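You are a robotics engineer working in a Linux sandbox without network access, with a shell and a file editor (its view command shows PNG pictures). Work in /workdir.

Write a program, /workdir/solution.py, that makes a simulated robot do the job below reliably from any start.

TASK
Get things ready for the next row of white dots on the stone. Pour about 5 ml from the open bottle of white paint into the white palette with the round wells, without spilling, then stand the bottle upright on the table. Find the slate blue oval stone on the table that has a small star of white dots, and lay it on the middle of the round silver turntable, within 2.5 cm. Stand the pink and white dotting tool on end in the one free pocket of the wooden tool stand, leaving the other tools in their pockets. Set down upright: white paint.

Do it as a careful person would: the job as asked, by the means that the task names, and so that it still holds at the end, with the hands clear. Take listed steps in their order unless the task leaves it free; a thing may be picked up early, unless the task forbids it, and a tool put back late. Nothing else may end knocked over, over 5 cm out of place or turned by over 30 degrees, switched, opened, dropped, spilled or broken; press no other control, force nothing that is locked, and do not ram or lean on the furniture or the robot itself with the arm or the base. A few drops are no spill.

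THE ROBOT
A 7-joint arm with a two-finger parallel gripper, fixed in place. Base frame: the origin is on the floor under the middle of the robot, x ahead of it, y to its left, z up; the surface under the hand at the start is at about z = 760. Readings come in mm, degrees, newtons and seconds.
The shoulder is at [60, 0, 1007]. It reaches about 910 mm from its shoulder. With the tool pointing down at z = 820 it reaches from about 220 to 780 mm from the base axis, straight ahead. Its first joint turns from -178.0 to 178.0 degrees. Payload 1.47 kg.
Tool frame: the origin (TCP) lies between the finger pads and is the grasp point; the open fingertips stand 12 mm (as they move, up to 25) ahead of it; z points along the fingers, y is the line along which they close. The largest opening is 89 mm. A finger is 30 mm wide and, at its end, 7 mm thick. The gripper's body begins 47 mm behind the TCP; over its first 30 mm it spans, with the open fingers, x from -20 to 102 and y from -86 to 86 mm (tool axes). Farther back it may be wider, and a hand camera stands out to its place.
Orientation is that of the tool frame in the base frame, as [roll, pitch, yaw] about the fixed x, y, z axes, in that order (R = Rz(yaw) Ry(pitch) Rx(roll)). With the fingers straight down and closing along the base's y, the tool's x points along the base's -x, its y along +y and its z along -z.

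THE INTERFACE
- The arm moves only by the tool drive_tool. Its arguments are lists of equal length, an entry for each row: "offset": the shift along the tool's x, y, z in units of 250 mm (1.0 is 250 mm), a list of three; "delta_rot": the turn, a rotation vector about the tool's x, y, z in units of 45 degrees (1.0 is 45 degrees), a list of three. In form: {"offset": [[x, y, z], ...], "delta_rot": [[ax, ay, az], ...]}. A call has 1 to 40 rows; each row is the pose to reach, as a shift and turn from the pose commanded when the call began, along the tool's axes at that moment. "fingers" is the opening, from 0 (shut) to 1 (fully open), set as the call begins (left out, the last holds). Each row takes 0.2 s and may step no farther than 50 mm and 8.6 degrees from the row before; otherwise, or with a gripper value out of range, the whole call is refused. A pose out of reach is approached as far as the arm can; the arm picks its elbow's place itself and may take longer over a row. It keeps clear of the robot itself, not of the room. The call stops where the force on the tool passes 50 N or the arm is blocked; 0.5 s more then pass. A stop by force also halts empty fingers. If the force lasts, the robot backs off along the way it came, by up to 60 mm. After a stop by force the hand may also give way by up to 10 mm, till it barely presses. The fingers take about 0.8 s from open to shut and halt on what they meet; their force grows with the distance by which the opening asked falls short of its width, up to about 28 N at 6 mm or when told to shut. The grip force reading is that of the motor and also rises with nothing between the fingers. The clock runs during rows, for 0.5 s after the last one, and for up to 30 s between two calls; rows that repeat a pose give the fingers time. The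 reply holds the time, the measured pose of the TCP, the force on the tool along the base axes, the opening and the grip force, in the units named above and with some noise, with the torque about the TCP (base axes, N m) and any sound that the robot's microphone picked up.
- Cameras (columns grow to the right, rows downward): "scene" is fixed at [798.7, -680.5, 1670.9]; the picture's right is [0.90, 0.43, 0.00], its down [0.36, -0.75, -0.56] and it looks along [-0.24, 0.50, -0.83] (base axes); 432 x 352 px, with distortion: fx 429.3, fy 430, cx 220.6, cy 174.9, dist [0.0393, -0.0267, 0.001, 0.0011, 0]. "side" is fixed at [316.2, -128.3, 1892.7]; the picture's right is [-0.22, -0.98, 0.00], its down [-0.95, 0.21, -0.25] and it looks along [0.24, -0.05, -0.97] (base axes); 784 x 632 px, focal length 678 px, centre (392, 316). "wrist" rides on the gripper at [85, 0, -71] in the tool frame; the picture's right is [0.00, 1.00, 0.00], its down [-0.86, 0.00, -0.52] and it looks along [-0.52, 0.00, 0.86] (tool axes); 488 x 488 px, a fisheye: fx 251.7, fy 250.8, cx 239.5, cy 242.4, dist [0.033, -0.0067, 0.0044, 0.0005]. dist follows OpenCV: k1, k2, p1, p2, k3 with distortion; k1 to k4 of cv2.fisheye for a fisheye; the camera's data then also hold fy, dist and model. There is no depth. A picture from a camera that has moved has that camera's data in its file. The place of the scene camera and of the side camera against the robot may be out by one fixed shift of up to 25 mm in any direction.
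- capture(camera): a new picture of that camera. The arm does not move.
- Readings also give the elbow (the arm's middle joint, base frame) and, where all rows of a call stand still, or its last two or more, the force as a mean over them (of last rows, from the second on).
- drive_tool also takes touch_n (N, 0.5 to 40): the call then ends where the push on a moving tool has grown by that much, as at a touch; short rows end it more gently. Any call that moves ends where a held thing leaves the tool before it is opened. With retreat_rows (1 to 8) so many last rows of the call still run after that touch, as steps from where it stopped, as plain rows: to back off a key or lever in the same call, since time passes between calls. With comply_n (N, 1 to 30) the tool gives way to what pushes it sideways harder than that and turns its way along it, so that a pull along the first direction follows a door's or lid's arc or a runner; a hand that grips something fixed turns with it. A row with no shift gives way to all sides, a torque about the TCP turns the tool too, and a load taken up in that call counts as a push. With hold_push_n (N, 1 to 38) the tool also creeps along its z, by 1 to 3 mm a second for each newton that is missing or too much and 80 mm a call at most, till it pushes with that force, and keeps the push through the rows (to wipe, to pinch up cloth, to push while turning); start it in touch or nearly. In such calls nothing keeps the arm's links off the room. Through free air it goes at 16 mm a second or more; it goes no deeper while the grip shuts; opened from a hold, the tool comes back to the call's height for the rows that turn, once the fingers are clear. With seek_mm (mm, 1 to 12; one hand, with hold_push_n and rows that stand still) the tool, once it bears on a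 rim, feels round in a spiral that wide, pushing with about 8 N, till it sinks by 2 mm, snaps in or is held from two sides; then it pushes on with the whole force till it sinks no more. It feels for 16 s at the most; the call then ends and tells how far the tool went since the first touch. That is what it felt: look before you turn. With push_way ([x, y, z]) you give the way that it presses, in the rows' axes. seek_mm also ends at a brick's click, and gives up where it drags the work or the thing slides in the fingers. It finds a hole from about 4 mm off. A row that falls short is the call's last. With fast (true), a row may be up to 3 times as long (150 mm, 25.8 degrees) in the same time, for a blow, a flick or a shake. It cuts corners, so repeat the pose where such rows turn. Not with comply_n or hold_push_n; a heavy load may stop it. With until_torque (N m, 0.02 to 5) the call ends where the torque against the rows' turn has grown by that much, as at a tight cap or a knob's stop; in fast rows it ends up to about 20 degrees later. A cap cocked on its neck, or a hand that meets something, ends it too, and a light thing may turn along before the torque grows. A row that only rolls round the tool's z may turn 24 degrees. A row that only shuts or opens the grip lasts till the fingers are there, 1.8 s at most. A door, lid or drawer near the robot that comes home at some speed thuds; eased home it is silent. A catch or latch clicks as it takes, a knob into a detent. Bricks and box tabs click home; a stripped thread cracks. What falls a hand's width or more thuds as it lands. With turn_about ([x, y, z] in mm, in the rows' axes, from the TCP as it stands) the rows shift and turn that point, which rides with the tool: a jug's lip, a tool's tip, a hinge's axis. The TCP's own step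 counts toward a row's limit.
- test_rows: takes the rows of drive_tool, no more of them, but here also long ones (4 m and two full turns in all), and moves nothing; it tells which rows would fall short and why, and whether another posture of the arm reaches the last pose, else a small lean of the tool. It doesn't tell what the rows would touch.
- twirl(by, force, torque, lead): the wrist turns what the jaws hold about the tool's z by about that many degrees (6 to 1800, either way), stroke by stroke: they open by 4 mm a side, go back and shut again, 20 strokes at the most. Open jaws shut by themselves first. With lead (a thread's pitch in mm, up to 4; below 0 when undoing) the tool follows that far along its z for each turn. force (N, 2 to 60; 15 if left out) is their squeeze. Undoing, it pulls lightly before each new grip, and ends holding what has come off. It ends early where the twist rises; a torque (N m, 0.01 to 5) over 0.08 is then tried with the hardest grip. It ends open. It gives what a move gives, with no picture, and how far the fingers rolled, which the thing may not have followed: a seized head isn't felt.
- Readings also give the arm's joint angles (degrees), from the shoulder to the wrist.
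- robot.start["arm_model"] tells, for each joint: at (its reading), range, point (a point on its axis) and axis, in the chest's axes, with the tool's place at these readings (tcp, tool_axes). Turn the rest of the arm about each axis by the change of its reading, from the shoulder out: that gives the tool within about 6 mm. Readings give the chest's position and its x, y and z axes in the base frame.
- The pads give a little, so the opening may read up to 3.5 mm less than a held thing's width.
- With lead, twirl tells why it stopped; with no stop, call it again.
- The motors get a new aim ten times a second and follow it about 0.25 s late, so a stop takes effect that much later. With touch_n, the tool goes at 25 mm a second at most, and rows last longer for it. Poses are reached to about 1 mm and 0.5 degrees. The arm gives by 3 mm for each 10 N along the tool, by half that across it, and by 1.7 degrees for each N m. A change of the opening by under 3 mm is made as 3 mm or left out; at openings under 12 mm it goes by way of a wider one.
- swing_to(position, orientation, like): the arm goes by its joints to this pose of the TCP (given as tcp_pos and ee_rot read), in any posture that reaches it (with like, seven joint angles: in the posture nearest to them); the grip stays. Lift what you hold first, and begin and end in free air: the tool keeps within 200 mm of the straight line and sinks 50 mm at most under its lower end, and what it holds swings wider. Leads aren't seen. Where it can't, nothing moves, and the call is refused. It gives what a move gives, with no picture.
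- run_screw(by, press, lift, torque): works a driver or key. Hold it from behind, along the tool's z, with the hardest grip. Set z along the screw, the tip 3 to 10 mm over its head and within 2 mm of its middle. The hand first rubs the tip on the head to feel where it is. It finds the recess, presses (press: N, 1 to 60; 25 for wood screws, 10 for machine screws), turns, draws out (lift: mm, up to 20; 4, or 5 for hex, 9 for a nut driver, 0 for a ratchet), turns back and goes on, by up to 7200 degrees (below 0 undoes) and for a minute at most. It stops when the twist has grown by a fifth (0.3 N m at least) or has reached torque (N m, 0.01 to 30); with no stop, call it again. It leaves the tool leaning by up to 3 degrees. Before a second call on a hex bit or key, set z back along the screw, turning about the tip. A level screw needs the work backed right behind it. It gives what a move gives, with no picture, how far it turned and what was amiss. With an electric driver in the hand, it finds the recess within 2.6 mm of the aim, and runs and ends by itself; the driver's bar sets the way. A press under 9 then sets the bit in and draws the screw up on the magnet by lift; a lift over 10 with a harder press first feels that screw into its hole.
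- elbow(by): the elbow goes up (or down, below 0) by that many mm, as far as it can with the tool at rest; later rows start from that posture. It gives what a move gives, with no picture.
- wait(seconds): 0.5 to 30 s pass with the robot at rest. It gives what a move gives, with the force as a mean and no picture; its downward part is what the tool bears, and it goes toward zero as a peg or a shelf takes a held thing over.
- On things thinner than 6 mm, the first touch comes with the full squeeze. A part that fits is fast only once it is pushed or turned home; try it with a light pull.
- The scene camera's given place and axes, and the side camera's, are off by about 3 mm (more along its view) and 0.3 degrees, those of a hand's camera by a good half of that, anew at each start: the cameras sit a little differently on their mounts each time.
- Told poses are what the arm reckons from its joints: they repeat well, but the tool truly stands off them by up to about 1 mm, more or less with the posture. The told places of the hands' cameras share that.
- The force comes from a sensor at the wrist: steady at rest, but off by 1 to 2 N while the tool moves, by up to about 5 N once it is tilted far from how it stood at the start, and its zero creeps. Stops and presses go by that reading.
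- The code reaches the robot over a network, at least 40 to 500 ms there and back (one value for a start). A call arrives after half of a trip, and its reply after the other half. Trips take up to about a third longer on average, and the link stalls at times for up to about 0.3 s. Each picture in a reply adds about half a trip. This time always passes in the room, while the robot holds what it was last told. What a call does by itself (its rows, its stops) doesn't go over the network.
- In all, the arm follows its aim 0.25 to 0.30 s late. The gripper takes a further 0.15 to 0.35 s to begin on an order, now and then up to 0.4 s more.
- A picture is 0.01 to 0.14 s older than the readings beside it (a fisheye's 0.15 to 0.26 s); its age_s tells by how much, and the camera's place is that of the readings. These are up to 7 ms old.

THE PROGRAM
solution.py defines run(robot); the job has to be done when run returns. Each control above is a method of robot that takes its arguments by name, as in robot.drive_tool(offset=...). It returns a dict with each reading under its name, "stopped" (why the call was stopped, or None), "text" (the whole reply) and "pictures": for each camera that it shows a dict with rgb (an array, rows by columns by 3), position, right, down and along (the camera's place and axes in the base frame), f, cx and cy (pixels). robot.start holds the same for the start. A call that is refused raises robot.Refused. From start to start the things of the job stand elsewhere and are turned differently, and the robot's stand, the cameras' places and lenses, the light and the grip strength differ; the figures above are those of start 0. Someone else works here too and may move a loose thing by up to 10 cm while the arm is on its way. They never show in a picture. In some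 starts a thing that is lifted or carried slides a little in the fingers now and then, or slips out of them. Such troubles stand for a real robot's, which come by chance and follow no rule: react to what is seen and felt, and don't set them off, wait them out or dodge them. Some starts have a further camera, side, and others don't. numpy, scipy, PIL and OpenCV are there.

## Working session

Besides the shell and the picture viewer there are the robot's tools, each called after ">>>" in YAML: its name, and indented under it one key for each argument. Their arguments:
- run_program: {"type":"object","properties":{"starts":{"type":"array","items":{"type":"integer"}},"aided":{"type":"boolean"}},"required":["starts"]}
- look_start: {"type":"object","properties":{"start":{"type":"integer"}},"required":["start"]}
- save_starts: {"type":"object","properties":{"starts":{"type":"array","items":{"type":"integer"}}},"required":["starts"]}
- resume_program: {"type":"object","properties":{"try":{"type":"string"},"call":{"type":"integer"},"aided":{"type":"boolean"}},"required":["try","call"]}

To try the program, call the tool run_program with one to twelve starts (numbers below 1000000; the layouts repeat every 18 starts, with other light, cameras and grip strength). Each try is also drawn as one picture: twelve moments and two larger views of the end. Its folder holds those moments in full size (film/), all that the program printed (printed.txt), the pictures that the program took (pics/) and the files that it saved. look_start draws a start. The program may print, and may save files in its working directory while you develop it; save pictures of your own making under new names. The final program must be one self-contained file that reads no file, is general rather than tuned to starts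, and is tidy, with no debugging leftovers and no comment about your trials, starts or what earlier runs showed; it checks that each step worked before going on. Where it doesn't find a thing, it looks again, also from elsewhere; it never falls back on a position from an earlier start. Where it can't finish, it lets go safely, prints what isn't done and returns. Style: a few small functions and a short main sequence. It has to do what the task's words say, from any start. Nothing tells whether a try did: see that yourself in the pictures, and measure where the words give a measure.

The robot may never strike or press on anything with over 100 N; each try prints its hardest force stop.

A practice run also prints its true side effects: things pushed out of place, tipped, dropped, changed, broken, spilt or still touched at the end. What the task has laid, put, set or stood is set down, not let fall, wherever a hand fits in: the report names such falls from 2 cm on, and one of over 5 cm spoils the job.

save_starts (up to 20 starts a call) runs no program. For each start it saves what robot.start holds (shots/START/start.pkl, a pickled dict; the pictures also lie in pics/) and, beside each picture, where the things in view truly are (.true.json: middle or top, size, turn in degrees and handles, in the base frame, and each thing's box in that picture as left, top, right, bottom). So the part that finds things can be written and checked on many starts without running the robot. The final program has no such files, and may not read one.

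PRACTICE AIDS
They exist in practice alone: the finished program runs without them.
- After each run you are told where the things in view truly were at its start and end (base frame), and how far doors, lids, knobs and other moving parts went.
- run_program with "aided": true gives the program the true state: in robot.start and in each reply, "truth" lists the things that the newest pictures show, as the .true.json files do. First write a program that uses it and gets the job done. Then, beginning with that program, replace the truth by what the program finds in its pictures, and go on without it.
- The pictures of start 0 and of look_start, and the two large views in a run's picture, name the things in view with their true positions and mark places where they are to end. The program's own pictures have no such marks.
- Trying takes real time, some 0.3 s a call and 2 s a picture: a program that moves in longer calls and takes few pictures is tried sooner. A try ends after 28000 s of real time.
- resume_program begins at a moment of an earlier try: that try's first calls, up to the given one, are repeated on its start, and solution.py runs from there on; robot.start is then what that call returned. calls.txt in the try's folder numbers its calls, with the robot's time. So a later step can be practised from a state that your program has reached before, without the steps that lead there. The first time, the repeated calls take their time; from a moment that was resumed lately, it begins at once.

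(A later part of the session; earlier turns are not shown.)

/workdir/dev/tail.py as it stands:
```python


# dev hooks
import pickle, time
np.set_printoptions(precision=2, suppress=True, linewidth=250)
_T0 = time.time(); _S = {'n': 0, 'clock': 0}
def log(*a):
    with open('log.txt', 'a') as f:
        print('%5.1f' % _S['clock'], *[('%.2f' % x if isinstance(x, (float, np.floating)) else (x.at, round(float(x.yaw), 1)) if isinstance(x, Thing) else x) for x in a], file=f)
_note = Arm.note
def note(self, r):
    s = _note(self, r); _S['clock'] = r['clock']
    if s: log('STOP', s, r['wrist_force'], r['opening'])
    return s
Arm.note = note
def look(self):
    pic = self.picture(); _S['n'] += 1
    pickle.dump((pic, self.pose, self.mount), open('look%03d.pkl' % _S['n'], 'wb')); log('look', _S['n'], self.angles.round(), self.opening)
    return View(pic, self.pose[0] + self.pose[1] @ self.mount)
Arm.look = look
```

```bash
cd /workdir; cat dev/build.sh; wc -l src/*.py; cat src/10_head.py src/20_see.py
```

```text
#!/bin/bash
# usage: build.sh [extra python]
cd /workdir; cat src/*.py dev/tail.py > solution.py; echo -e "$1" >> solution.py; python -c "import ast;exec(open('solution.py').read())" && wc -l solution.py
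   73 src/10_head.py
  261 src/20_see.py
  175 src/30_move.py
   69 src/40_jobs.py
  201 src/50_steps.py
    9 src/90_main.py
  788 total
"""Pour white paint, lay the stone on the turntable and stand the dotting tool in its pocket.

Lengths are in mm and angles in degrees, in the base frame unless said otherwise.
"""
from collections import namedtuple

import cv2
import numpy as np
from scipy import ndimage, optimize
from scipy.spatial.transform import Rotation

TABLE = 760.0
SHOULDER = np.array([60.0, 0.0, 1007.0])
CAMERA = np.array([85.0, 0.0, -71.0])  # tool frame
UP = np.array([0.0, 0.0, 1.0])

BOTTLE_HEIGHT, BOTTLE_RADIUS, MOUTH_RADIUS = 100.0, 17.0, 6.3
PALETTE_TOP, WELL_RADIUS = TABLE + 12.5, 17.6
WELLS = np.array([[x, y, 0.0] for x in (0.0, -41.5) for y in (0.0, 42.0, -42.0)])  # from the white well
STONE_MIDDLE = 10.0
TURNTABLE_TOP, TURNTABLE_RADIUS = TABLE + 33.0, 70.0
TOOL_AXIS, TOOL_HALF, PINK_MIDDLE = TABLE + 5.5, 68.0, 27.0
STAND_TOP, POCKET_DEPTH = TABLE + 52.0, 44.0

Thing = namedtuple("Thing", "at yaw")


class Failed(Exception):
    """A step that could not be finished."""


# ---------------------------------------------------------------- geometry

def turn(axis, angle):
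    return Rotation.from_euler(axis, angle, degrees=True).as_matrix()


def heading(yaw):
    """The level unit vector(s) at this yaw."""
    yaw = np.radians(yaw)
    return np.stack([np.cos(yaw), np.sin(yaw), 0 * yaw], -1)


def yaw_of(vector):
    return np.degrees(np.arctan2(vector[1], vector[0]))


def bearing(point):
    return yaw_of(point - SHOULDER)


def wrap(angle, period=360):
    return (angle + period / 2) % period - period / 2


def at_height(point, z):
    return np.array([point[0], point[1], z])


def apart(a, b):
    """The level distance between two points."""
    return np.hypot(a[0] - b[0], a[1] - b[1])


def hand(yaw, lean, roll=180):
    """Fingers leaning from straight down toward yaw; at roll 180 the camera leads, at 0 it trails."""
    return turn("z", yaw) @ turn("y", -lean) @ np.diag([-1.0, 1.0, -1.0]) @ turn("z", roll)


HOLD = hand(0, 70)  # the hand on the upright bottle
MOUTH = HOLD.T @ (45 * UP) + (0, 0, 5)  # the held bottle's mouth in the tool frame


# ---------------------------------------------------------------- seeing

class View:
    """A picture of the wrist camera, with its colours balanced on the grey gripper body."""

    def __init__(self, picture, eye):
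        rgb = np.asarray(picture["rgb"], np.float32)
        body = rgb[435:470, 190:290].mean((0, 1))
        self.rgb = rgb * (body.mean() / body)
        self.rgb[390:] = 0
        self.eye = eye
        self.axes = np.array([picture["right"], picture["down"], picture["along"]], float)
        self.focal = np.array([picture["f"], picture["fy"]])
        self.middle = np.array([picture["cx"], picture["cy"]])
        self.lens = list(picture["dist"])[::-1] + [1.0]

    def colours(self, points):
        """The colours seen at an array (rows, columns, 3) of places; black where out of sight."""
        local = (points - self.eye) @ self.axes.T
        radius = np.hypot(local[..., 0], local[..., 1]) + 1e-9
        angle = np.arctan2(radius, local[..., 2])
        scale = angle * np.polyval(self.lens, angle ** 2) / radius
        pixels = self.middle + self.focal * local[..., :2] * scale[..., None]
        return cv2.remap(self.rgb, pixels.astype(np.float32), None, cv2.INTER_LINEAR)

    def plan(self, z, half, step=1.0, centre=None):
        """A square of places on a level plane, by default under the camera."""
        x, y = np.meshgrid(*[np.arange(-half, half + step / 2, step)] * 2)
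        return at_height(self.eye if centre is None else centre, z) + np.dstack([x, y, 0 * x])


def blur(image, sigma):
    return cv2.GaussianBlur(image.astype(np.float32), (0, 0), sigma)


def light(rgb):
    return rgb.mean(-1)


def warmth(rgb):
    """About 0.22 for the table's wood, 0 for white and grey, below 0 for blue."""
    return (rgb[..., 0] - rgb[..., 2]) / (rgb[..., 0] + rgb[..., 2] + 8)


def pinkness(rgb):
    return (rgb[..., 0] + rgb[..., 2] - 2 * rgb[..., 1]) / (rgb.sum(-1) + 24)


def circle(centre, radii, count=36):
    """Places on level circles, a row for each radius."""
    return centre + np.multiply.outer(np.atleast_1d(radii), heading(np.arange(count) * 360 / count))


def blobs(mask, places, length, width):
    """The patches of the mask whose outline has a length and a width in these ranges."""
    step = places[0, 1, 0] - places[0, 0, 0]
    labels, _ = ndimage.label(ndimage.binary_fill_holes(mask))
    for label, box in enumerate(ndimage.find_objects(labels), 1):
        points = places[box][labels[box] == label]
        if len(points) * step ** 2 > 0.6 * length[0] * width[0]:
            axes = np.linalg.eigh(np.cov(points[:, :2].T))[1]
            size = np.ptp(points[:, :2] @ axes, axis=0) + step
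            if length[0] < size[1] < length[1] and width[0] < size[0] < width[1]:
                yield Thing(points.mean(0), yaw_of(axes[:, 1]))


def peaks(score, places, count):
    """The places of the highest local maxima."""
    tops = np.flatnonzero(score == ndimage.maximum_filter(score, 15))
    return places.reshape(-1, 3)[tops[np.argsort(-score.flat[tops])[:count]]]


def refine(quality, guess, spread):
    """The parameters near the guess that give the highest quality."""
    simplex = np.array(guess) + np.vstack([np.zeros(len(guess)), np.diag(spread)])
    options = {"initial_simplex": simplex, "xatol": 0.02, "fatol": 1.0}
    return optimize.minimize(lambda p: -quality(p), guess, method="Nelder-Mead", options=options).x


def find_mount(picture, tcp, pose):
    """The camera's true place in the tool frame, from the outline of the open fingers."""
    edges = [((14.3, 47.5, 11.3), (14.3, 51.5, 11.3), (0, 0, 1)),
             ((14.3, 52.55, 9), (14.3, 52.55, -4), (0, 1, 0)),
             ((9, 44.4, 10.3), (-13, 44.4, 10.3), (0, -0.7, 0.7)),
             ((-14.1, 44.4, 7), (-14.1, 44.4, -13), (0, -1, 0))]
    sides = np.array([[[1, 1, 1]], [[1, -1, 1]]])
    outline = (np.vstack([np.linspace(a, b, 12) for a, b, _ in edges]) * sides).reshape(-1, 3)
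    outward = (np.repeat([n for _, _, n in edges], 12, 0) * sides).reshape(-1, 3)
    view, mount = View(picture, tcp), CAMERA
    for width in (4.0, 1.2):
        bands = outline + np.multiply.outer(width * np.array([1, 0.5, -0.5, -1]), outward)

        def contrast(place):
            level = np.log(light(view.colours(tcp + (bands - place) @ pose.T)) + 20)
            return np.mean(level[:2] - level[2:])
        mount = refine(contrast, mount, [width / 2] * 3)
    return mount if np.linalg.norm(mount - CAMERA) < 8 else CAMERA


def find_bottle(view):
    """The open bottle's mouth: a dark hole in a white ring, on top of a white column."""
    places = view.plan(TABLE + BOTTLE_HEIGHT, 260)
    level = light(view.colours(places))
    hole = (blur(ndimage.grey_closing(level, 19), 2) + 10) / (blur(level, 2) + 10)
    for spot in peaks(hole, places, 25):
        def contrast(xy):
            inner, outer = light(view.colours(circle(at_height(xy, spot[2]), MOUTH_RADIUS + np.array([-1.5, 1.5]))))
            return np.mean(outer - inner)
        mouth = at_height(refine(contrast, spot[:2], [1, 1]), spot[2])
        inside, ring = view.colours(circle(mouth, [2.5, MOUTH_RADIUS + 1.5]))
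        column = np.vstack([view.colours(circle(mouth - drop * UP, 12.0)) for drop in (35, 55, 75)])
        white = (abs(warmth(column)) < 0.14) & (light(column) > 0.4 * np.median(light(ring)))
        darkness = (np.percentile(light(ring), 10) + 5) / (light(inside).mean() + 5)
        if darkness > (3 if apart(mouth, view.eye) < 50 else 1.9) and abs(warmth(ring.mean(0))) < 0.1 \
                and white.mean() > 0.7:
            yield Thing(mouth, 0.0)


def ring_edges(level, radius):
    """For each place, how well the edges around it follow a circle of this radius (in cells)."""
    dy, dx = np.gradient(blur(np.log(level + 10), 1.0))
    slope = (dx + 1j * dy) ** 2
    slope /= abs(slope) + 0.012 ** 2
    y, x = np.mgrid[-radius - 4:radius + 5, -radius - 4:radius + 5]
    kernel = np.exp(-(np.hypot(x, y) - radius) ** 2 / 2.5 + 2j * np.arctan2(y, x))
    kernel /= abs(kernel).sum()
    return cv2.filter2D(slope.real, -1, kernel.real) + cv2.filter2D(slope.imag, -1, kernel.imag)


def find_palette(view, half=300, centre=None):
    """The well that has held white paint; the blue-stained well lies beside it, at yaw + 90."""
    places = view.plan(PALETTE_TOP, half, 1.0, centre)
    rgb = view.colours(places)
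    level = light(rgb)
    rings = ring_edges(level, 17)
    stain = blur(ndimage.grey_closing(level, 21), 3) / (blur(level, 3) + 10) * (blur(warmth(rgb), 3) < -0.04)

    def at_wells(image, pose):
        wells = pose[:2] + (WELLS @ turn("z", pose[2]).T - places[0, 0])[:, :2]
        return ndimage.map_coordinates(image, wells.T[::-1], order=1)

    def roundness(pose):
        return at_wells(rings, pose).mean()

    guesses = [np.append((spot - heading(yaw + 90) * WELLS[1, 1])[:2], yaw)
               for spot in peaks(stain, places, 12) for yaw in range(0, 360, 4)]
    pose = max((refine(roundness, p, [2, 2, 3]) for p in sorted(guesses, key=roundness)[-6:]), key=roundness)
    stains = at_wells(ndimage.maximum_filter(stain, 9), pose)
    if roundness(pose) > 0.45 and at_wells(rings, pose).min() > 0.2 and stains.argmax() == 1 and stains[1] > 1.15:
        yield Thing(at_height(pose, PALETTE_TOP), pose[2])


def find_stone(view, ground=TABLE):
    """The slate blue oval with a white star on its back."""
    places = view.plan(ground + STONE_MIDDLE, 330)
    rgb = blur(view.colours(places), 1.2)
    for stone in blobs((warmth(rgb) < -0.075) & (abs(pinkness(rgb)) < 0.045), places, (70, 100), (42, 66)):
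        star = light(view.colours(circle(stone.at + 8 * UP, np.arange(1.0, 11.0))))
        back = light(view.colours(circle(stone.at + 6 * UP, 19.0)))
        if np.percentile(star, 92) > 1.3 * np.median(back):
            yield stone


def find_turntable(view):
    """The grey disc of the turntable's size, with no black switch on it as on a lamp's foot."""
    places = view.plan(TURNTABLE_TOP, 330, 2.0)
    rgb = blur(view.colours(places), 0.8)
    grey = ndimage.binary_opening((warmth(rgb) < 0.05) & (light(rgb) > 45), iterations=4)
    for disc in blobs(grey, places, (130, 155), (130, 150)):
        face = view.colours(circle(disc.at, np.arange(5.0, 60.0, 4.0)))
        black = (light(face) < 0.33 * np.median(light(face))) & (warmth(face) > -0.05)
        if black.mean() < 0.01:
            yield Thing(disc.at, 0.0)


def find_tool(view):
    """The middle of the lying dotting tool; the yaw points to its pink end."""
    places = view.plan(TOOL_AXIS, 330, 0.75)
    for grip in blobs(pinkness(blur(view.colours(places), 1)) > 0.17, places, (24, 39), (6, 15)):
        def shaft(yaw):
            """How clearly a white rod runs this way from the pink grip."""
            along = grip.at + 2 * UP + np.multiply.outer(np.arange(46.0, 74.0, 2.0), heading(yaw))
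            strip = view.colours(along[:, None] + np.multiply.outer(np.arange(-9.0, 10.0), heading(yaw + 90)))
            profile = np.median(light(strip), axis=0)
            return profile[7:12].mean() - max(profile[2:5].mean(), profile[14:17].mean())
        white = max((grip.yaw + flip + skew for flip in (0, 180) for skew in np.arange(-6, 6.1, 0.5)), key=shaft)
        if shaft(white) > 8:
            yield Thing(grip.at + PINK_MIDDLE * heading(white), white + 180)


def find_pocket(view):
    """The empty pocket: a dark brown square in the pale top of the stand."""
    places = view.plan(STAND_TOP, 330, 0.6)
    level = blur(light(view.colours(places)), 0.8)
    for hole in blobs(level < 0.6 * ndimage.grey_closing(level, 35), places, (10.5, 20), (10.5, 20)):
        inside = view.colours(circle(hole.at, [1.0, 2.5, 4.0]))
        around = view.colours(circle(hole.at, 12.0))
        wood = (warmth(around) > 0.04) & (warmth(around) < 0.3) & (light(around) > 2.5 * light(inside).mean())
        if warmth(inside).min() > 0.1 and abs(pinkness(inside.mean((0, 1)))) < 0.07 and wood.mean() > 0.8:
            yield hole


def fit_mouth(view, guess, frame, slides=()):
    """The middle of the mouth's thin white ring near a guess, and how clearly it shows; frame is the bottle's."""
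    rings = circle(0, [6.4, 7.9, 9.4])

    def contrast(shift):
        places = guess + (np.append(shift, 0)[:3] + rings) @ frame.T
        inner, ring, outer = np.log(light(view.colours(places)) + 10)
        return np.mean(np.tanh((ring - inner) / 0.2) + np.tanh((ring - outer) / 0.1)) / 2
    shifts = [(x, y) for x in np.arange(-12, 12.1, 1.5) for y in np.arange(-12, 12.1, 1.5)]
    shifts = [(x, y, z) for x, y in shifts if abs(y) < 2 for z in slides] or shifts
    shift = max((refine(contrast, s, [0.7] * len(s)) for s in sorted(shifts, key=contrast)[-3:]), key=contrast)
    return guess + frame @ np.append(shift, 0)[:3], contrast(shift)


def bottle_near(view, bottle):
    """The standing bottle, seen from close by."""
    mouth, clearness = fit_mouth(view, bottle.at, np.eye(3))
    if clearness > 0.25:
        yield Thing(mouth, 0.0)


def bottle_stands(view, mouth):
    """Whether a round white shoulder shows under this mouth, against a ground that is darker or less white."""
    shoulder, beside = view.colours(circle(mouth - 25 * UP, BOTTLE_RADIUS + np.array([-5, 5])))
    stands_out = (warmth(beside) > warmth(shoulder) + 0.08) | (abs(np.log((light(beside) + 1) / (light(shoulder) + 1))) > 0.15)
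    return np.mean(abs(warmth(shoulder)) < 0.12) > 0.85 and stands_out.mean() > 0.6


def outline(view, well, side, reaches):
    """For each reach, how clearly a light round patch ends that far from the well's middle toward this side."""
    radii = np.minimum(reaches + 1.9, (reaches + WELL_RADIUS) / 2)
    arcs = np.multiply.outer(np.add.outer([-0.9, -0.4, 0.4, 0.9], radii), heading(side + np.arange(-75, 76, 5)))
    places = arcs + (well + np.outer(reaches - radii, heading(side)))[:, None]
    level = np.log(light(view.colours(places.reshape(4, -1, 3))) + 10).reshape(4, len(reaches), -1)
    return np.tanh((level[:2] - level[2:]).mean(0) / 0.08).mean(1)


def fit_well(view, well):
    """The well's middle, from the rim of its shaded far wall, and how clearly that shows."""
    def contrast(shift):
        return -outline(view, well + np.append(shift, 0), yaw_of(well - view.eye), np.array([WELL_RADIUS]))[0]
    shift = refine(contrast, max(circle(0, [1.0, 3.0], 8).reshape(-1, 3)[:, :2], key=contrast), [0.7, 0.7])
    return well + np.append(shift, 0), contrast(shift)


def gauge(view, well):
    """The ml of paint in the well, by how far it reaches up the far wall; a heap reaches less far than a pool."""
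    far, reaches = yaw_of(well - view.eye), np.arange(8, 25, 0.1)
    edges = ndimage.gaussian_filter1d(outline(view, well, far, reaches), 3)
    near = outline(view, well, far + 180, np.arange(10, 15.6, 0.2)).max()
    return reaches[edges.argmax()], edges.max(), edges[abs(reaches - WELL_RADIUS) < 1.5].min(), near


def ripples(view, well):
    """The fine pattern of light on the well's floor."""
    level = np.log(light(view.colours(view.plan(PALETTE_TOP - 4, 11, 0.4, well))) + 10)
    return blur(level, 1.2) - blur(level, 4)
```

```bash
cd /workdir; cat src/30_move.py src/40_jobs.py
```

```text
# ---------------------------------------------------------------- moving

def between(start, end, step=35.0):
    """Evenly spaced poses after start up to end, step mm or a fifth as many degrees apart."""
    spin = Rotation.from_matrix(start[1].T @ end[1]).as_rotvec(degrees=True)
    count = int(max(np.linalg.norm(end[0] - start[0]), 5 * np.linalg.norm(spin)) / step) + 1
    return [(start[0] + t * (end[0] - start[0]), start[1] @ Rotation.from_rotvec(t * spin, degrees=True).as_matrix())
            for t in np.arange(1, count + 1) / count]


def raised(pose, by):
    return pose[0] + by * UP, pose[1]


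def fingertip(opening):
    """How far the fingertips stand ahead of the TCP at this opening."""
    return np.sqrt(55 ** 2 - (opening / 2 - 8.9) ** 2) - 30


def lookout(yaw, reach=400, z=1100, lean=20):
    return at_height(SHOULDER + reach * heading(yaw), z), hand(yaw, lean)


def above(point, z=1020):
    """The pose that brings the camera straight over a point."""
    pose = hand(bearing(point), 25)
    return at_height(point, z) - pose @ CAMERA, pose


def aloft(pose):
    """The pose drawn up and in toward the base, where the arm may swing freely."""
    near = SHOULDER + heading(bearing(pose[0])) * min(apart(pose[0], SHOULDER), 540)
    return at_height(near, max(pose[0][2], 1020)), pose[1]


class Joints:
    """The arm's kinematics, to try a route before driving it."""

    def __init__(self, start):
        model, chest = start["arm_model"], np.array(start["chest position"])
        self.zero, self.limits = np.array(model["at"]), np.array(model["range"]).T
        self.points, self.axes = np.array(model["point"]) + chest, np.array(model["axis"])
        self.tool = np.array(model["tcp"]) + chest, Rotation.from_matrix(np.array(model["tool_axes"]).T).as_matrix()

    def forward(self, angles):
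        """The tool's pose, and a point on each joint's axis with that axis."""
        turns = Rotation.from_rotvec(self.axes * (angles - self.zero)[:, None], degrees=True).as_matrix()
        shift, frame, points, axes = np.zeros(3), np.eye(3), [], []
        for point, axis, joint in zip(self.points, self.axes, turns):
            points.append(frame @ point + shift)
            axes.append(frame @ axis)
            shift, frame = shift + frame @ (point - joint @ point), frame @ joint
        return (frame @ self.tool[0] + shift, frame @ self.tool[1]), np.array(points), np.array(axes)

    def toward(self, angles, pose, rounds):
        """The angles that the arm takes for this pose from these, and by how much it misses."""
        for _ in range(rounds):
            (tcp, frame), points, axes = self.forward(angles)
            miss = np.append((pose[0] - tcp) / 300, Rotation.from_matrix(pose[1] @ frame.T).as_rotvec())
            slopes = np.vstack([np.cross(axes, tcp - points).T / 300, axes.T])
            step = np.degrees(slopes.T @ np.linalg.solve(slopes @ slopes.T + 1e-3 * np.eye(6), miss))
            angles = np.clip(angles + step / max(1, abs(step).max() / 20), *self.limits)
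        return angles, 300 * np.linalg.norm(miss)

    def room(self, angles, route):
        """The least room, roughly in degrees, that the joints and the wrist keep along a route."""
        least = 20
        for end in route:
            for pose in between(self.forward(angles)[0], end):
                before, (angles, miss) = angles, self.toward(angles, pose, 3)
                least = min(least, (angles - self.limits[0]).min(), (self.limits[1] - angles).min(),
                            angles[3] - 33, 40 - abs(angles - before).max(), 30 - 5 * miss,
                            (self.forward(angles)[1][5, 2] - TABLE - 70) / 2)
                if least < 0:
                    return least
        return least

    def postures(self, pose):
        """Joint angles for a pose, with the elbow up or out to a side and the wrist bent either way."""
        for swivel in (0, 30, -30, 60, -60):
            for twist, roll in ((0, 0), (110, -140), (-110, 140)):
                seed = np.array([bearing(pose[0]) - swivel, 15, swivel, 110, twist, 60, roll])
                angles, miss = self.toward(seed, pose, 25)
                if miss < 1 and angles[5] > 15:
                    yield angles


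class Arm:
    """The robot with its last readings."""

    def __init__(self, robot):
        self.robot, self.joints, self.holding = robot, Joints(robot.start), False
        self.note(robot.start)
        self.home()
        self.drive([self.pose] * 2, fingers=1.0)
        self.mount = find_mount(self.picture(), *self.pose)

    def note(self, reply):
        frame = Rotation.from_euler("xyz", reply["ee_rot"], degrees=True).as_matrix()
        self.pose = np.array(reply["tcp_pos"], float), frame
        self.angles, self.opening = np.array(reply["joint angles"], float), reply["opening"]
        return reply.get("stopped")

    def picture(self):
        return self.robot.capture(camera="wrist")["pictures"]["wrist"]

    def look(self):
        return View(self.picture(), self.pose[0] + self.pose[1] @ self.mount)

    def drive(self, rows, base=None, **options):
        """Runs through poses, reckoned from base or the measured pose; gives why it was stopped."""
        for first in range(0, len(rows), 40):
            (tcp, frame), part = base or self.pose, rows[first:first + 40]
            offset = [(frame.T @ (p - tcp) / 250).tolist() for p, _ in part]
            spin = [(Rotation.from_matrix(frame.T @ r).as_rotvec(degrees=True) / 45).tolist() for _, r in part]
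            stopped, base = self.note(self.robot.drive_tool(offset=offset, delta_rot=spin, **options)), part[-1]
            if stopped:
                return stopped
        return None

    def move(self, *route, step=35.0, **options):
        """Goes along a route through free air and settles at its end."""
        rows = [self.pose]
        for end in route:
            rows += between(rows[-1], end, step)
        stopped = self.drive(rows[1:] + rows[-1:] * 2, **options)
        if stopped or np.linalg.norm(self.pose[0] - route[-1][0]) > 8:
            raise Failed(f"the arm fell short ({stopped})")

    def feel(self, pose, force, step=3.0):
        """Creeps toward a pose; gives whether a touch ended that."""
        return bool(self.drive(between(self.pose, pose, step), touch_n=force))

    def grip(self, width):
        """Shuts the fingers on a thing that is about this wide."""
        self.drive([self.pose] * 2, fingers=0.0)
        self.holding = True
        self.check_hold(width)

    def check_hold(self, width):
        if not max(width - 7, 2.5) < self.opening < width + 6:
            raise Failed("the fingers hold nothing of the right width")

    def release(self, by=12.0):
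        self.drive([self.pose] * 3, fingers=min(1.0, (self.opening + by) / 89))
        self.holding = False

    def swing(self, pose, angles):
        if np.linalg.norm(aloft(self.pose)[0] - self.pose[0]) > 30:
            self.move(raised(self.pose, max(0, 940 - self.pose[0][2])), aloft(self.pose))
        orientation = Rotation.from_matrix(pose[1]).as_euler("xyz", degrees=True)
        if self.note(self.robot.swing_to(position=pose[0].tolist(), orientation=orientation.tolist(),
                                         like=angles.tolist())):
            raise Failed("the arm was stopped in a swing")

    def home(self, yaw=10):
        self.swing(lookout(yaw), self.joints.toward(np.array([yaw, -30, 0, 130, 0, 60, 0]), lookout(yaw), 20)[0])

    def choose(self, routes):
        """The first route that the joints allow, with the arm brought into a posture for it."""
        for need in (12, 3):
            for route in routes:
                if self.joints.room(self.angles, route) > need:
                    return route
                options = [(self.joints.room(q, route), q) for q in self.joints.postures(aloft(route[0]))]
                room, angles = max(options, key=lambda option: option[0], default=(0, None))
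                if room > need:
                    self.swing(aloft(route[0]), angles)
                    return route
        raise Failed("it is out of the arm's reach")

    def reaches(self, route):
        return self.joints.room(self.angles, route) > 4


# ---------------------------------------------------------------- routes

def pouring(well, tilt, mouth=MOUTH, rise=0.0):
    """The pose with the tilted bottle's lip over the well; its foot and the fingers just clear the palette."""
    yaw = bearing(well) + 80
    bottle = turn("z", yaw) @ turn("y", tilt)
    pose = bottle @ turn("z", -np.interp(apart(well, SHOULDER), [750, 850], [30, 50])) @ HOLD
    cos, sin = np.cos(np.radians(tilt)), np.sin(np.radians(tilt))
    lip = well - 2 * heading(yaw) + (rise + max(100 * cos + 10 * sin + 15, 38 * cos + 25 * sin + 7)) * UP
    return lip - bottle @ (7, 0, 0) - pose @ mouth, pose


def short_of(well):
    """Where the camera sees the whole palette past the half tilted bottle."""
    tcp, pose = pouring(well, 50, rise=50)
    return tcp - 100 * heading(bearing(well) + 70), pose


def bottle_routes(mouth, well):
    """Routes from high over the bottle by its grasp to the pour, the likeliest first."""
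    routes = []
    likely = np.interp(apart(mouth, SHOULDER), [300, 600], [90, 45])
    for skew in sorted(range(30, 121, 15), key=lambda s: abs(s - likely))[:4]:
        yaw = bearing(mouth) + skew
        pose = turn("z", yaw) @ HOLD
        grasp = mouth - pose @ MOUTH, pose
        routes.append([(grasp[0] + 200 * UP - 60 * heading(yaw), pose), raised(grasp, 90), grasp, raised(grasp, 110),
                       short_of(well), pouring(well, 60, rise=30), pouring(well, 80), pouring(well, 100)])
    return routes


def pinch(point, yaw, lean, opening, ground=TABLE):
    """The pose with the fingers' lowest corner on the ground, and their pads on both sides of a point just above."""
    pose = hand(yaw, lean)
    corner = point - heading(yaw) * np.interp(lean, [0, 8, 30], [15, 12, 5])
    return at_height(corner, ground) - pose @ (-15, 0, fingertip(opening)), pose


def stone_routes(stone, turntable, ground=TABLE):
    """Routes from over the stone by its grasp to the turntable; far stones are taken with more lean."""
    routes = []
    yaw = bearing(stone.at) + wrap(stone.yaw - bearing(stone.at), 180)
    likely = np.interp(apart(stone.at, SHOULDER), [520, 680], [10, 32])
    for lean in (likely, likely + 10):
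        grasp = pinch(stone.at, yaw, lean, 53, ground)
        laid = pinch(turntable, bearing(turntable), lean, 53, TURNTABLE_TOP)
        routes.append([raised(grasp, 90), grasp, (at_height(grasp[0], laid[0][2] + 16), grasp[1]),
                       raised(laid, 16), laid, raised(laid, 90)])
    return routes


def tool_route(tool, lean):
    """From where the camera sees the whole tool down to a grasp by its white shaft, with the pink end trailing."""
    yaw = tool.yaw + 180
    grasp = pinch(tool.at + 15 * heading(yaw), yaw, lean, 8)
    return [(grasp[0] + 70 * UP - 70 * heading(yaw), grasp[1]), raised(grasp, 25), grasp]


def pocket_routes(pocket, lean, tip):
    """Routes that bring the tool's tip (given in the tool frame) over the pocket and in, the hand held level."""
    routes = []
    sides = (1, -1) if bearing(pocket) < -14 else (-1, 1)
    for yaw in [bearing(pocket) + side * skew for side in sides for skew in (25, 17)]:
        pose = hand(yaw, lean + 89)
        over = pocket + 12 * UP - pose @ tip, pose
        routes.append([(over[0] + 30 * UP - 90 * heading(yaw), pose), over, raised(over, -12 - POCKET_DEPTH)])
    return routes
```

```bash
cd /workdir; cat src/50_steps.py src/90_main.py dev/tail.py; echo ------; cat dev/x4.py; echo -----; cat dev/x2.py dev/resume.py
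```

```text
# ---------------------------------------------------------------- shared steps

def nearest(things, point, within):
    things = [thing for thing in things if apart(thing.at, point) < within]
    return min(things, key=lambda thing: apart(thing.at, point), default=None)


def sight(arm, finder, name, outlooks):
    """Looks out from one place after another till the finder sees its thing."""
    for pose in outlooks:
        arm.move(pose)
        for thing in finder(arm.look()):
            return thing
    raise Failed(f"the {name} was not found")


def survey(*yaws):
    """Outlooks over the table: first at these bearings, then nearer and farther all round."""
    return [lookout(yaw, 400 if yaw < 40 else 310, 1100, 20 if yaw < 40 else 8) for yaw in yaws] \
        + [lookout(yaw, 520, 1020, 25) for yaw in (55, 30, 5, -20, -40)] \
        + [lookout(yaw, 260, 1060, 0) for yaw in (-25, 15, 55)]


def locate(arm, finder, name, *yaws):
    """Sights a thing, then measures it from straight above."""
    thing = sight(arm, finder, name, survey(*yaws))
    arm.move(above(thing.at))
    return confirm(arm, finder, thing, name)


def confirm(arm, finder, thing, name):
    """The thing as a new picture shows it, moved or not."""
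    thing = nearest(finder(arm.look()), thing.at, 150)
    log(name, thing)
    if thing is None:
        raise Failed(f"the {name} is no longer where it was seen")
    return thing


def approach(arm, finder, thing, name, route_to, look_from=0):
    """Goes to a route's look-out point till the thing is seen to stay put; gives it and the route."""
    for _ in range(4):
        route = route_to(thing)
        arm.move(*route[:look_from + 1])
        before, thing = thing, confirm(arm, finder, thing, name)
        if apart(thing.at, before.at) < 6 and abs(wrap(thing.yaw - before.yaw, 180)) < 8:
            shift = thing.at - before.at
            return thing, [(tcp + shift, frame) for tcp, frame in route]
    raise Failed(f"the {name} does not stay in its place")


def pick(arm, grasp, width, opening):
    """Feels for the ground beside a lying thing and grips it with the fingertips just off the ground."""
    advance = (fingertip(width) - fingertip(opening)) * -grasp[1][2, 2]
    arm.move(raised(grasp, 28), fingers=opening / 89)
    if arm.feel(raised(grasp, 6), 4, step=5):
        raise Failed("the fingers met something on their way down")
    if not arm.feel(raised(grasp, -advance - 5), 2.5, step=1.0):
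        raise Failed("the fingers found no ground")
    log('ground', arm.pose[0] - grasp[0] + advance * UP)
    arm.move((at_height(grasp[0], arm.pose[0][2] + advance + 0.5), grasp[1]))
    log('grasp', arm.pose[0] - grasp[0])
    arm.grip(width)
    log('gripped', arm.pose[0] - grasp[0], arm.opening)


def set_down(arm, pose, above_by=12.0):
    """Lowers what is held till it touches, near this pose, and lets go."""
    arm.move(raised(pose, above_by), step=15)
    if not arm.feel(raised(pose, -15), 2.5, step=1.5):
        raise Failed("the held thing found nothing to rest on")
    log('set down', arm.pose[0] - pose[0])
    arm.release()


# ---------------------------------------------------------------- the paint

def held_mouth(arm, view):
    arm.check_hold(2 * BOTTLE_RADIUS)
    tcp, pose = arm.pose
    mouth, clearness = fit_mouth(view, tcp + pose @ MOUTH, pose @ HOLD.T, range(-18, 7, 3))
    mouth = pose.T @ (mouth - tcp)
    log('mouth', mouth - MOUTH, clearness)
    if clearness < 0.25:
        raise Failed("the bottle has shifted too far in the fingers")
    return mouth


def paint_in_well(view, well):
    """The well's middle and the ml of paint in it; 0 while the paint is no wider than the dry patch."""
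    middle, radius, rim = fit_disc(view, well, (WELL_RADIUS - 0.5, WELL_RADIUS + 0.5), -1)
    centre, size, edge = fit_disc(view, middle - 3 * UP, (9.0, 17.0), 1)
    log('well', middle - well, radius, rim, 'paint', centre - middle, size, edge)
    return middle, np.interp(size, [11.3, 12.0, 13.8, 15.2, 16.7], [0, 3.1, 4.8, 6.8, 8.5])


def dose(arm, well):
    """Tilts the bottle over the well, ever more slowly, till about 5 ml are in it."""
    tilt, poured, mouth = 62.0, 0.0, held_mouth(arm, arm.look())
    aim = pouring(well, tilt, mouth)
    arm.move(raised(aim, 30))
    arm.move(aim, step=15)
    try:
        while tilt < 104:
            view = arm.look()
            mouth = held_mouth(arm, view)
            before, (middle, poured) = poured, paint_in_well(view, well)
            shine = neck_shine(view, *arm.pose, mouth)
            log('tilt', tilt, 'shine', shine, 'poured', poured)
            if poured > 4.6:
                return
            tilt += 0 if poured > before + 0.4 else 0.5 if poured or shine[-5:].max() > 0.8 else 1 if shine.max() > 0.7 else 2
            base, aim = aim, pouring(well, tilt, mouth)
            if arm.drive(between(base, aim, 10) + [aim] * 2, base):
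                raise Failed("the pour was stopped")
        raise Failed("no more paint comes out of the bottle")
    finally:
        arm.move(pouring(well, tilt - 8, mouth), pouring(well, 55, mouth, 50), step=25)


def pour_paint(arm):
    well = locate(arm, find_palette, "palette", 10, 35, -15)
    bottle = sight(arm, find_bottle, "bottle", survey(45, 15, 65))
    bottle, route = approach(arm, lambda view: bottle_near(view, bottle), bottle, "bottle", lambda b: arm.choose(bottle_routes(b.at, well.at)), 1)
    grasp = route[2]
    arm.move(raised(grasp, 70), fingers=0.72)
    if arm.feel(grasp, 4, step=5):
        raise Failed("the fingers met something beside the bottle")
    arm.grip(2 * BOTTLE_RADIUS)
    try:
        arm.move(raised(grasp, 110), step=20)
        held_mouth(arm, arm.look())
        well, _ = approach(arm, find_palette, well, "palette", lambda w: [short_of(w.at)])
        dose(arm, well.at)
        arm.look()
    finally:
        arm.move(raised(grasp, 110))
        set_down(arm, grasp)
        arm.move(raised(grasp, 90), step=20)
    if not bottle_stands(arm.look(), bottle.at):
        raise Failed("the bottle does not stand upright")


# ---------------------------------------------------------------- the stone

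def lay_stone(arm):
    turntable = locate(arm, find_turntable, "turntable", -20, -45, 5)
    stone = locate(arm, find_stone, "stone", 10, 35, -15)
    ground = TURNTABLE_TOP if apart(stone.at, turntable.at) < TURNTABLE_RADIUS else TABLE
    stone, route = approach(arm, lambda view: find_stone(view, ground), stone, "stone",
                            lambda s: arm.choose(stone_routes(s, turntable.at, ground)))
    pick(arm, route[1], 53, 68)
    arm.move(*route[2:4], step=25)
    arm.check_hold(53)
    set_down(arm, route[4])
    arm.move(route[5], above(turntable.at), fingers=1.0)
    view = arm.look()
    turntable = nearest(find_turntable(view), turntable.at, 150) or turntable
    log(turntable, list(find_stone(view, TURNTABLE_TOP)))
    if nearest(find_stone(view, TURNTABLE_TOP), turntable.at, 15) is None:
        raise Failed("the stone is not on the middle of the turntable")


# ---------------------------------------------------------------- the dotting tool

def stand_tool(arm):
    tool = sight(arm, find_tool, "tool", survey(-5, 20, -30))
    outlooks = [lookout(bearing(tool.at) + skew, 700, 930, 40) for skew in (-6, -20, 8, 22, -34)]
    pocket = sight(arm, find_pocket, "free pocket", outlooks)
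    outlook = lookout(bearing(pocket.at), apart(pocket.at, SHOULDER) - 95, 925, 40)
    arm.move(outlook)
    pocket = confirm(arm, find_pocket, pocket, "free pocket")
    arm.move(above(tool.at))
    tool = confirm(arm, find_tool, tool, "tool")
    lean = 0 if arm.reaches(tool_route(tool, 0)) else 4
    tool, route = approach(arm, find_tool, tool, "tool", lambda t: arm.choose([tool_route(t, lean)]))
    pick(arm, route[2], 8, 19)
    tip = arm.pose[1].T @ (tool.at + TOOL_HALF * heading(tool.yaw) - arm.pose[0])
    arm.move(raised(arm.pose, 30), step=15)
    arm.look()
    near, over, seated = arm.choose(pocket_routes(pocket.at, lean, tip))
    arm.move(near)
    arm.look()
    arm.move(over, step=20)
    arm.move(over)
    arm.look()
    touched = arm.feel(raised(seated, -6), 3, step=2.0)
    log('seated', touched, arm.pose[0] - seated[0])
    arm.look()
    if arm.pose[0][2] > seated[0][2] + 20:
        raise Failed("the tool missed the pocket")
    arm.release(9)
    arm.move((arm.pose[0] - 60 * arm.pose[1][:, 2], arm.pose[1]), step=15)
    arm.look()
    arm.move(near)
    arm.look()
    arm.home()
    arm.move(outlook, fingers=1.0)
    arm.look()


def run(robot):
    arm = Arm(robot)
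    for step in STEPS:
        try:
            step(arm)
        except (Failed, robot.Refused) as why:
            print("not done:", why)
            log('FAILED', why)
        arm.home()


# dev hooks
import pickle, time
np.set_printoptions(precision=2, suppress=True, linewidth=250)
_T0 = time.time(); _S = {'n': 0, 'clock': 0}
def log(*a):
    with open('log.txt', 'a') as f:
        print('%5.1f' % _S['clock'], *[('%.2f' % x if isinstance(x, (float, np.floating)) else (x.at, round(float(x.yaw), 1)) if isinstance(x, Thing) else x) for x in a], file=f)
_note = Arm.note
def note(self, r):
    s = _note(self, r); _S['clock'] = r['clock']
    if s: log('STOP', s, r['wrist_force'], r['opening'])
    return s
Arm.note = note
def look(self):
    pic = self.picture(); _S['n'] += 1
    pickle.dump((pic, self.pose, self.mount), open('look%03d.pkl' % _S['n'], 'wb')); log('look', _S['n'], self.angles.round(), self.opening)
    return View(pic, self.pose[0] + self.pose[1] @ self.mount)
Arm.look = look
------
def dose(arm, well):
    tilt, onset, floor = 72.0, None, None
    arm.move(pouring(well, 55, MOUTH, 40))
    mouth = held_mouth(arm, arm.look())
    aim = pouring(well, tilt, mouth)
    arm.move(aim, step=15)
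    try:
        while tilt < 100:
            view = arm.look()
            now = np.degrees(np.arccos((arm.pose[1] @ HOLD[2])[2]))
            if onset is None: rim, clear = fit_well(view, well)
            before, floor = floor, ripples(view, well)
            stir = 0 if before is None else np.percentile(abs(floor - before), 97)
            if onset is None and stir > 0.085: onset = now
            s = shore(view, rim)
            log('T', tilt, now, 'rim', rim - well, clear, 'stir %.3f' % stir, 'edge', REACHES[s.argmax()], s.max(), 'min', REACHES[s.argmin()], s.min())
            if onset and (now > onset + 4.2 or REACHES[s.argmax()] > 18 and now > onset + 1.5): return
            tilt += 0.25 if onset else np.interp(tilt, [72, 80], [1.2, 0.45])
            base, aim = aim, pouring(well, tilt, mouth)
            arm.drive([aim] * 3, base)
    finally:
        arm.move(pouring(well, tilt - 10, mouth), pouring(well, 55, mouth, 50), step=25)
STEPS=[pour_paint]
-----
SPOTS = {2: ((691, 50), (640, -60)), 3: ((716, 308), (640, 190)), 6: ((760, 183), (640, 90)), 7: ((631, 287), (640, 120)), 1: ((787, 185), (690, 60)), 4: ((726, 82), (640, -80))}
def run(robot):
    tcp = np.array(robot.start['tcp_pos'])
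    s = min(SPOTS, key=lambda s: np.linalg.norm(pouring(at_height(SPOTS[s][0], 772.5), 85)[0] - tcp))
    arm = resumed(robot, s, f'019_start{s}')
    well, spot = (at_height(p, 772.5) for p in SPOTS[s])
    tilt = np.degrees(np.arccos((arm.pose[1] @ HOLD[2])[2]))
    arm.drive(between(arm.pose, pouring(well, tilt - 10), 25) + between(pouring(well, tilt - 10), pouring(well, 55, MOUTH, 70), 25))
    arm.drive(between(arm.pose, pouring(spot, 55, rise=90)))
    arm.drive(between(arm.pose, pouring(spot, 125, rise=90), 15))
    arm.note(robot.wait(seconds=20))
    print(s, round(tilt, 1), round(np.degrees(np.arccos((arm.pose[1] @ HOLD[2])[2]))))
def resumed(robot, start, run):
    arm = Arm.__new__(Arm)
    arm.robot, arm.holding = robot, True
    arm.joints = Joints(pickle.load(open(f'/workdir/shots/{start}/start.pkl', 'rb')))
    arm.mount = pickle.load(open(f'/workdir/runs/{run}/look001.pkl', 'rb'))[2]
    arm.note(robot.start)
    return arm
```

```bash
cd /workdir; cat dev/t15.py; echo ------; cat dev/t16.py; echo -----; cat dev/lm.py; echo ----; cat dev/wv2.py; ls runs
```

```text
import sys; sys.path.insert(0,'dev')
from wv import *
np.set_printoptions(precision=1, suppress=True, linewidth=250)
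SETS={'010_start0':((783.5,4.8),9,'22-30'),'012_start0':((783.7,4.7),9,'8,11,12,15,16,19,20,23,24,27,28'),'010_start5':((542.6,356.6),40,'70-82'),'019_start1':((787.2,185.1),8,'36-53'),'019_start2':((690.8,50.2),8,'34-53'),'019_start3':((716.2,307.8),8,'42-57'),'019_start4':((726,82.2),8,'42-59'),'019_start6':((760,183.3),8,'25-38'),'019_start7':((631.1,287.5),8,'32-50')}
if __name__=='__main__':
  rows=[]
  for run,(xy,k0,ks) in SETS.items():
    c=at_height(xy,PALETTE_TOP); ks=list(rng(ks)); print(run,[ (k,(fit_well(load(run,k)[0],c)[0]-c)[:2],round(fit_well(load(run,k)[0],c)[1],2)) for k in ([7,8,12,16,20,ks[0]] if run[1]=='1' and run[2]=='9' else [k0,ks[0]])])
    rim=fit_well(load(run,k0)[0],c)[0]; row=Image.new('RGB',(1900,142)); 
    for i,k in enumerate(ks):
        v=load(run,k)[0]; far=yaw_of(rim-v.eye)
        radii = np.minimum(REACHES + 1.9, 9.8 + 0.45 * REACHES)
        P=np.multiply.outer(radii, heading(far + np.arange(-75, 76, 3)))+(rim + np.outer(REACHES - radii, heading(far)))[:, None]
        im=v.colours(P)[::-1]; lo,hi=np.percentile(im,[0.5,97]); row.paste(Image.fromarray(np.clip((im-lo*.8)/(hi-lo*.8)*255,0,255).astype('u1')),(i*95,0))
        s=shore(v,rim)[::-1]; d=ImageDraw.Draw(row); d.line([(i*95+72,0),(i*95+72,140)],fill=(70,70,70))
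        for e in (12,14,16,18): d.line([(i*95+52,139-(e-9)*10),(i*95+94,139-(e-9)*10)],fill=(120,0,0))
        d.line([(i*95+72+20*p,j) for j,p in enumerate(s)],fill=(255,255,0)); d.text((i*95+2,0),f'{run[9:]}:{k}',fill=(255,0,0))
    rows.append(np.array(row))
  Image.fromarray(np.vstack(rows)).save('v/m.png')
------
import sys; sys.path.insert(0,'dev')
from wv import *
from t15 import SETS
np.set_printoptions(precision=1, suppress=True, linewidth=250)
for run,(xy,k0,ks) in SETS.items():
    c=at_height(xy,PALETTE_TOP); ks=list(rng(ks)); fits=[fit_well(load(run,k)[0],c) for k in (range(ks[0]-8,ks[0]+1,2) if ks[0]>16 else [7,8])]
    print(run,*['%s %.2f'%((f[0]-c)[:2],f[1]) for f in fits])
    rim=np.median([f[0] for f in fits],0)
    print('   ',' | '.join('%d: %.1f %.2f %.2f n%.2f'%(k,*gauge(load(run,k)[0],rim)) for k in ks[-14:]).replace(' 0.',' .').replace('-0.','-.').replace('n0.','n.'))
    o=[]
    for k in (5,6,7,8,9):
        v,(tcp,pose),_=load(run,k)
        m,cl=fit_mouth(v,tcp+pose@MOUTH,pose@HOLD.T,range(-18,7,3)); o.append('%s %.2f'%((HOLD@(pose.T@(m-tcp)-MOUTH))[::2],cl))
    print('    mouth',*o)
-----
# lm.py cols scale crop  run:look ...
import sys,pickle,numpy as np
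from PIL import Image,ImageDraw
n,scale,crop=int(sys.argv[1]),float(sys.argv[2]),sys.argv[3]
ims=[]
for a in sys.argv[4:]:
    run,ks=a.split(':')
    for k in ks.split(','):
      for k in (range(int(k.split('-')[0]),int(k.split('-')[1])+1) if '-' in k else [int(k)]):
        im=Image.fromarray(np.array(pickle.load(open(f'runs/{run}/look{k:03d}.pkl','rb'))[0]['rgb'],'u1'))
        if crop!='-': im=im.crop(tuple(map(int,crop.split(','))))
        im=im.resize((int(im.width*scale),int(im.height*scale)),Image.BICUBIC); ImageDraw.Draw(im).text((3,3),f'{run[4:]}:{k}',fill=(255,255,0)); ims.append(im)
w,h=ims[0].size; M=Image.new('RGB',(w*min(n,len(ims)),h*((len(ims)+n-1)//n)))
for k,i in enumerate(ims): M.paste(i,(w*(k%n),h*(k//n)))
M.save('v/m.png')
----
# wv2.py cols RUN:x,y:looks : rectified wells only, turned so that the far side is up
import sys; sys.path.insert(0,'dev')
from wv import *
n=int(sys.argv[1]); ims=[]
for a in sys.argv[2:]:
    run,xy,ks=a.split(':'); c=np.array([*map(float,xy.split(',')),PALETTE_TOP])
    for k in rng(ks):
        v,pose,pic=load(run,k); far=yaw_of(c-v.eye)
        x,y=np.meshgrid(*[np.arange(-24,24,0.32)]*2)
        im=v.colours(c+np.dstack([-y,-x,0*x])@turn('z',far).T)
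        lo,hi=np.percentile(im,[0.5,90]); im=Image.fromarray(np.clip((im-lo*.8)/(hi*1.15-lo*.8)*255,0,255).astype('u1'))
        ImageDraw.Draw(im).text((2,138),f'{run[9:]}:{k} {np.degrees(np.arccos((pose[1]@HOLD[2])[2])):.1f}',fill=(255,255,0)); ims.append(im)
w,h=ims[0].size; M=Image.new('RGB',(w*min(n,len(ims)),h*((len(ims)+n-1)//n)))
for k,i in enumerate(ims): M.paste(i,(w*(k%n),h*(k//n)))
M.save('v/m.png')
002_start0
003_start0
004_start10
005_start10
007_start28
007_start46
007_start64
007_start82
008_start0
008_start1
008_start11
008_start12
008_start2
008_start3
008_start4
008_start5
008_start6
008_start7
008_start8
008_start9
009_start0
009_start11
009_start5
010_start0
010_start5
011_start0
012_start0
013_start0
014_start0
015_start0
016_start0
017_start0
018_start0
019_start1
019_start2
019_start3
019_start4
019_start6
019_start7
020_start3
021_start3
022_start3
023_start2
024_start2
025_start2
```

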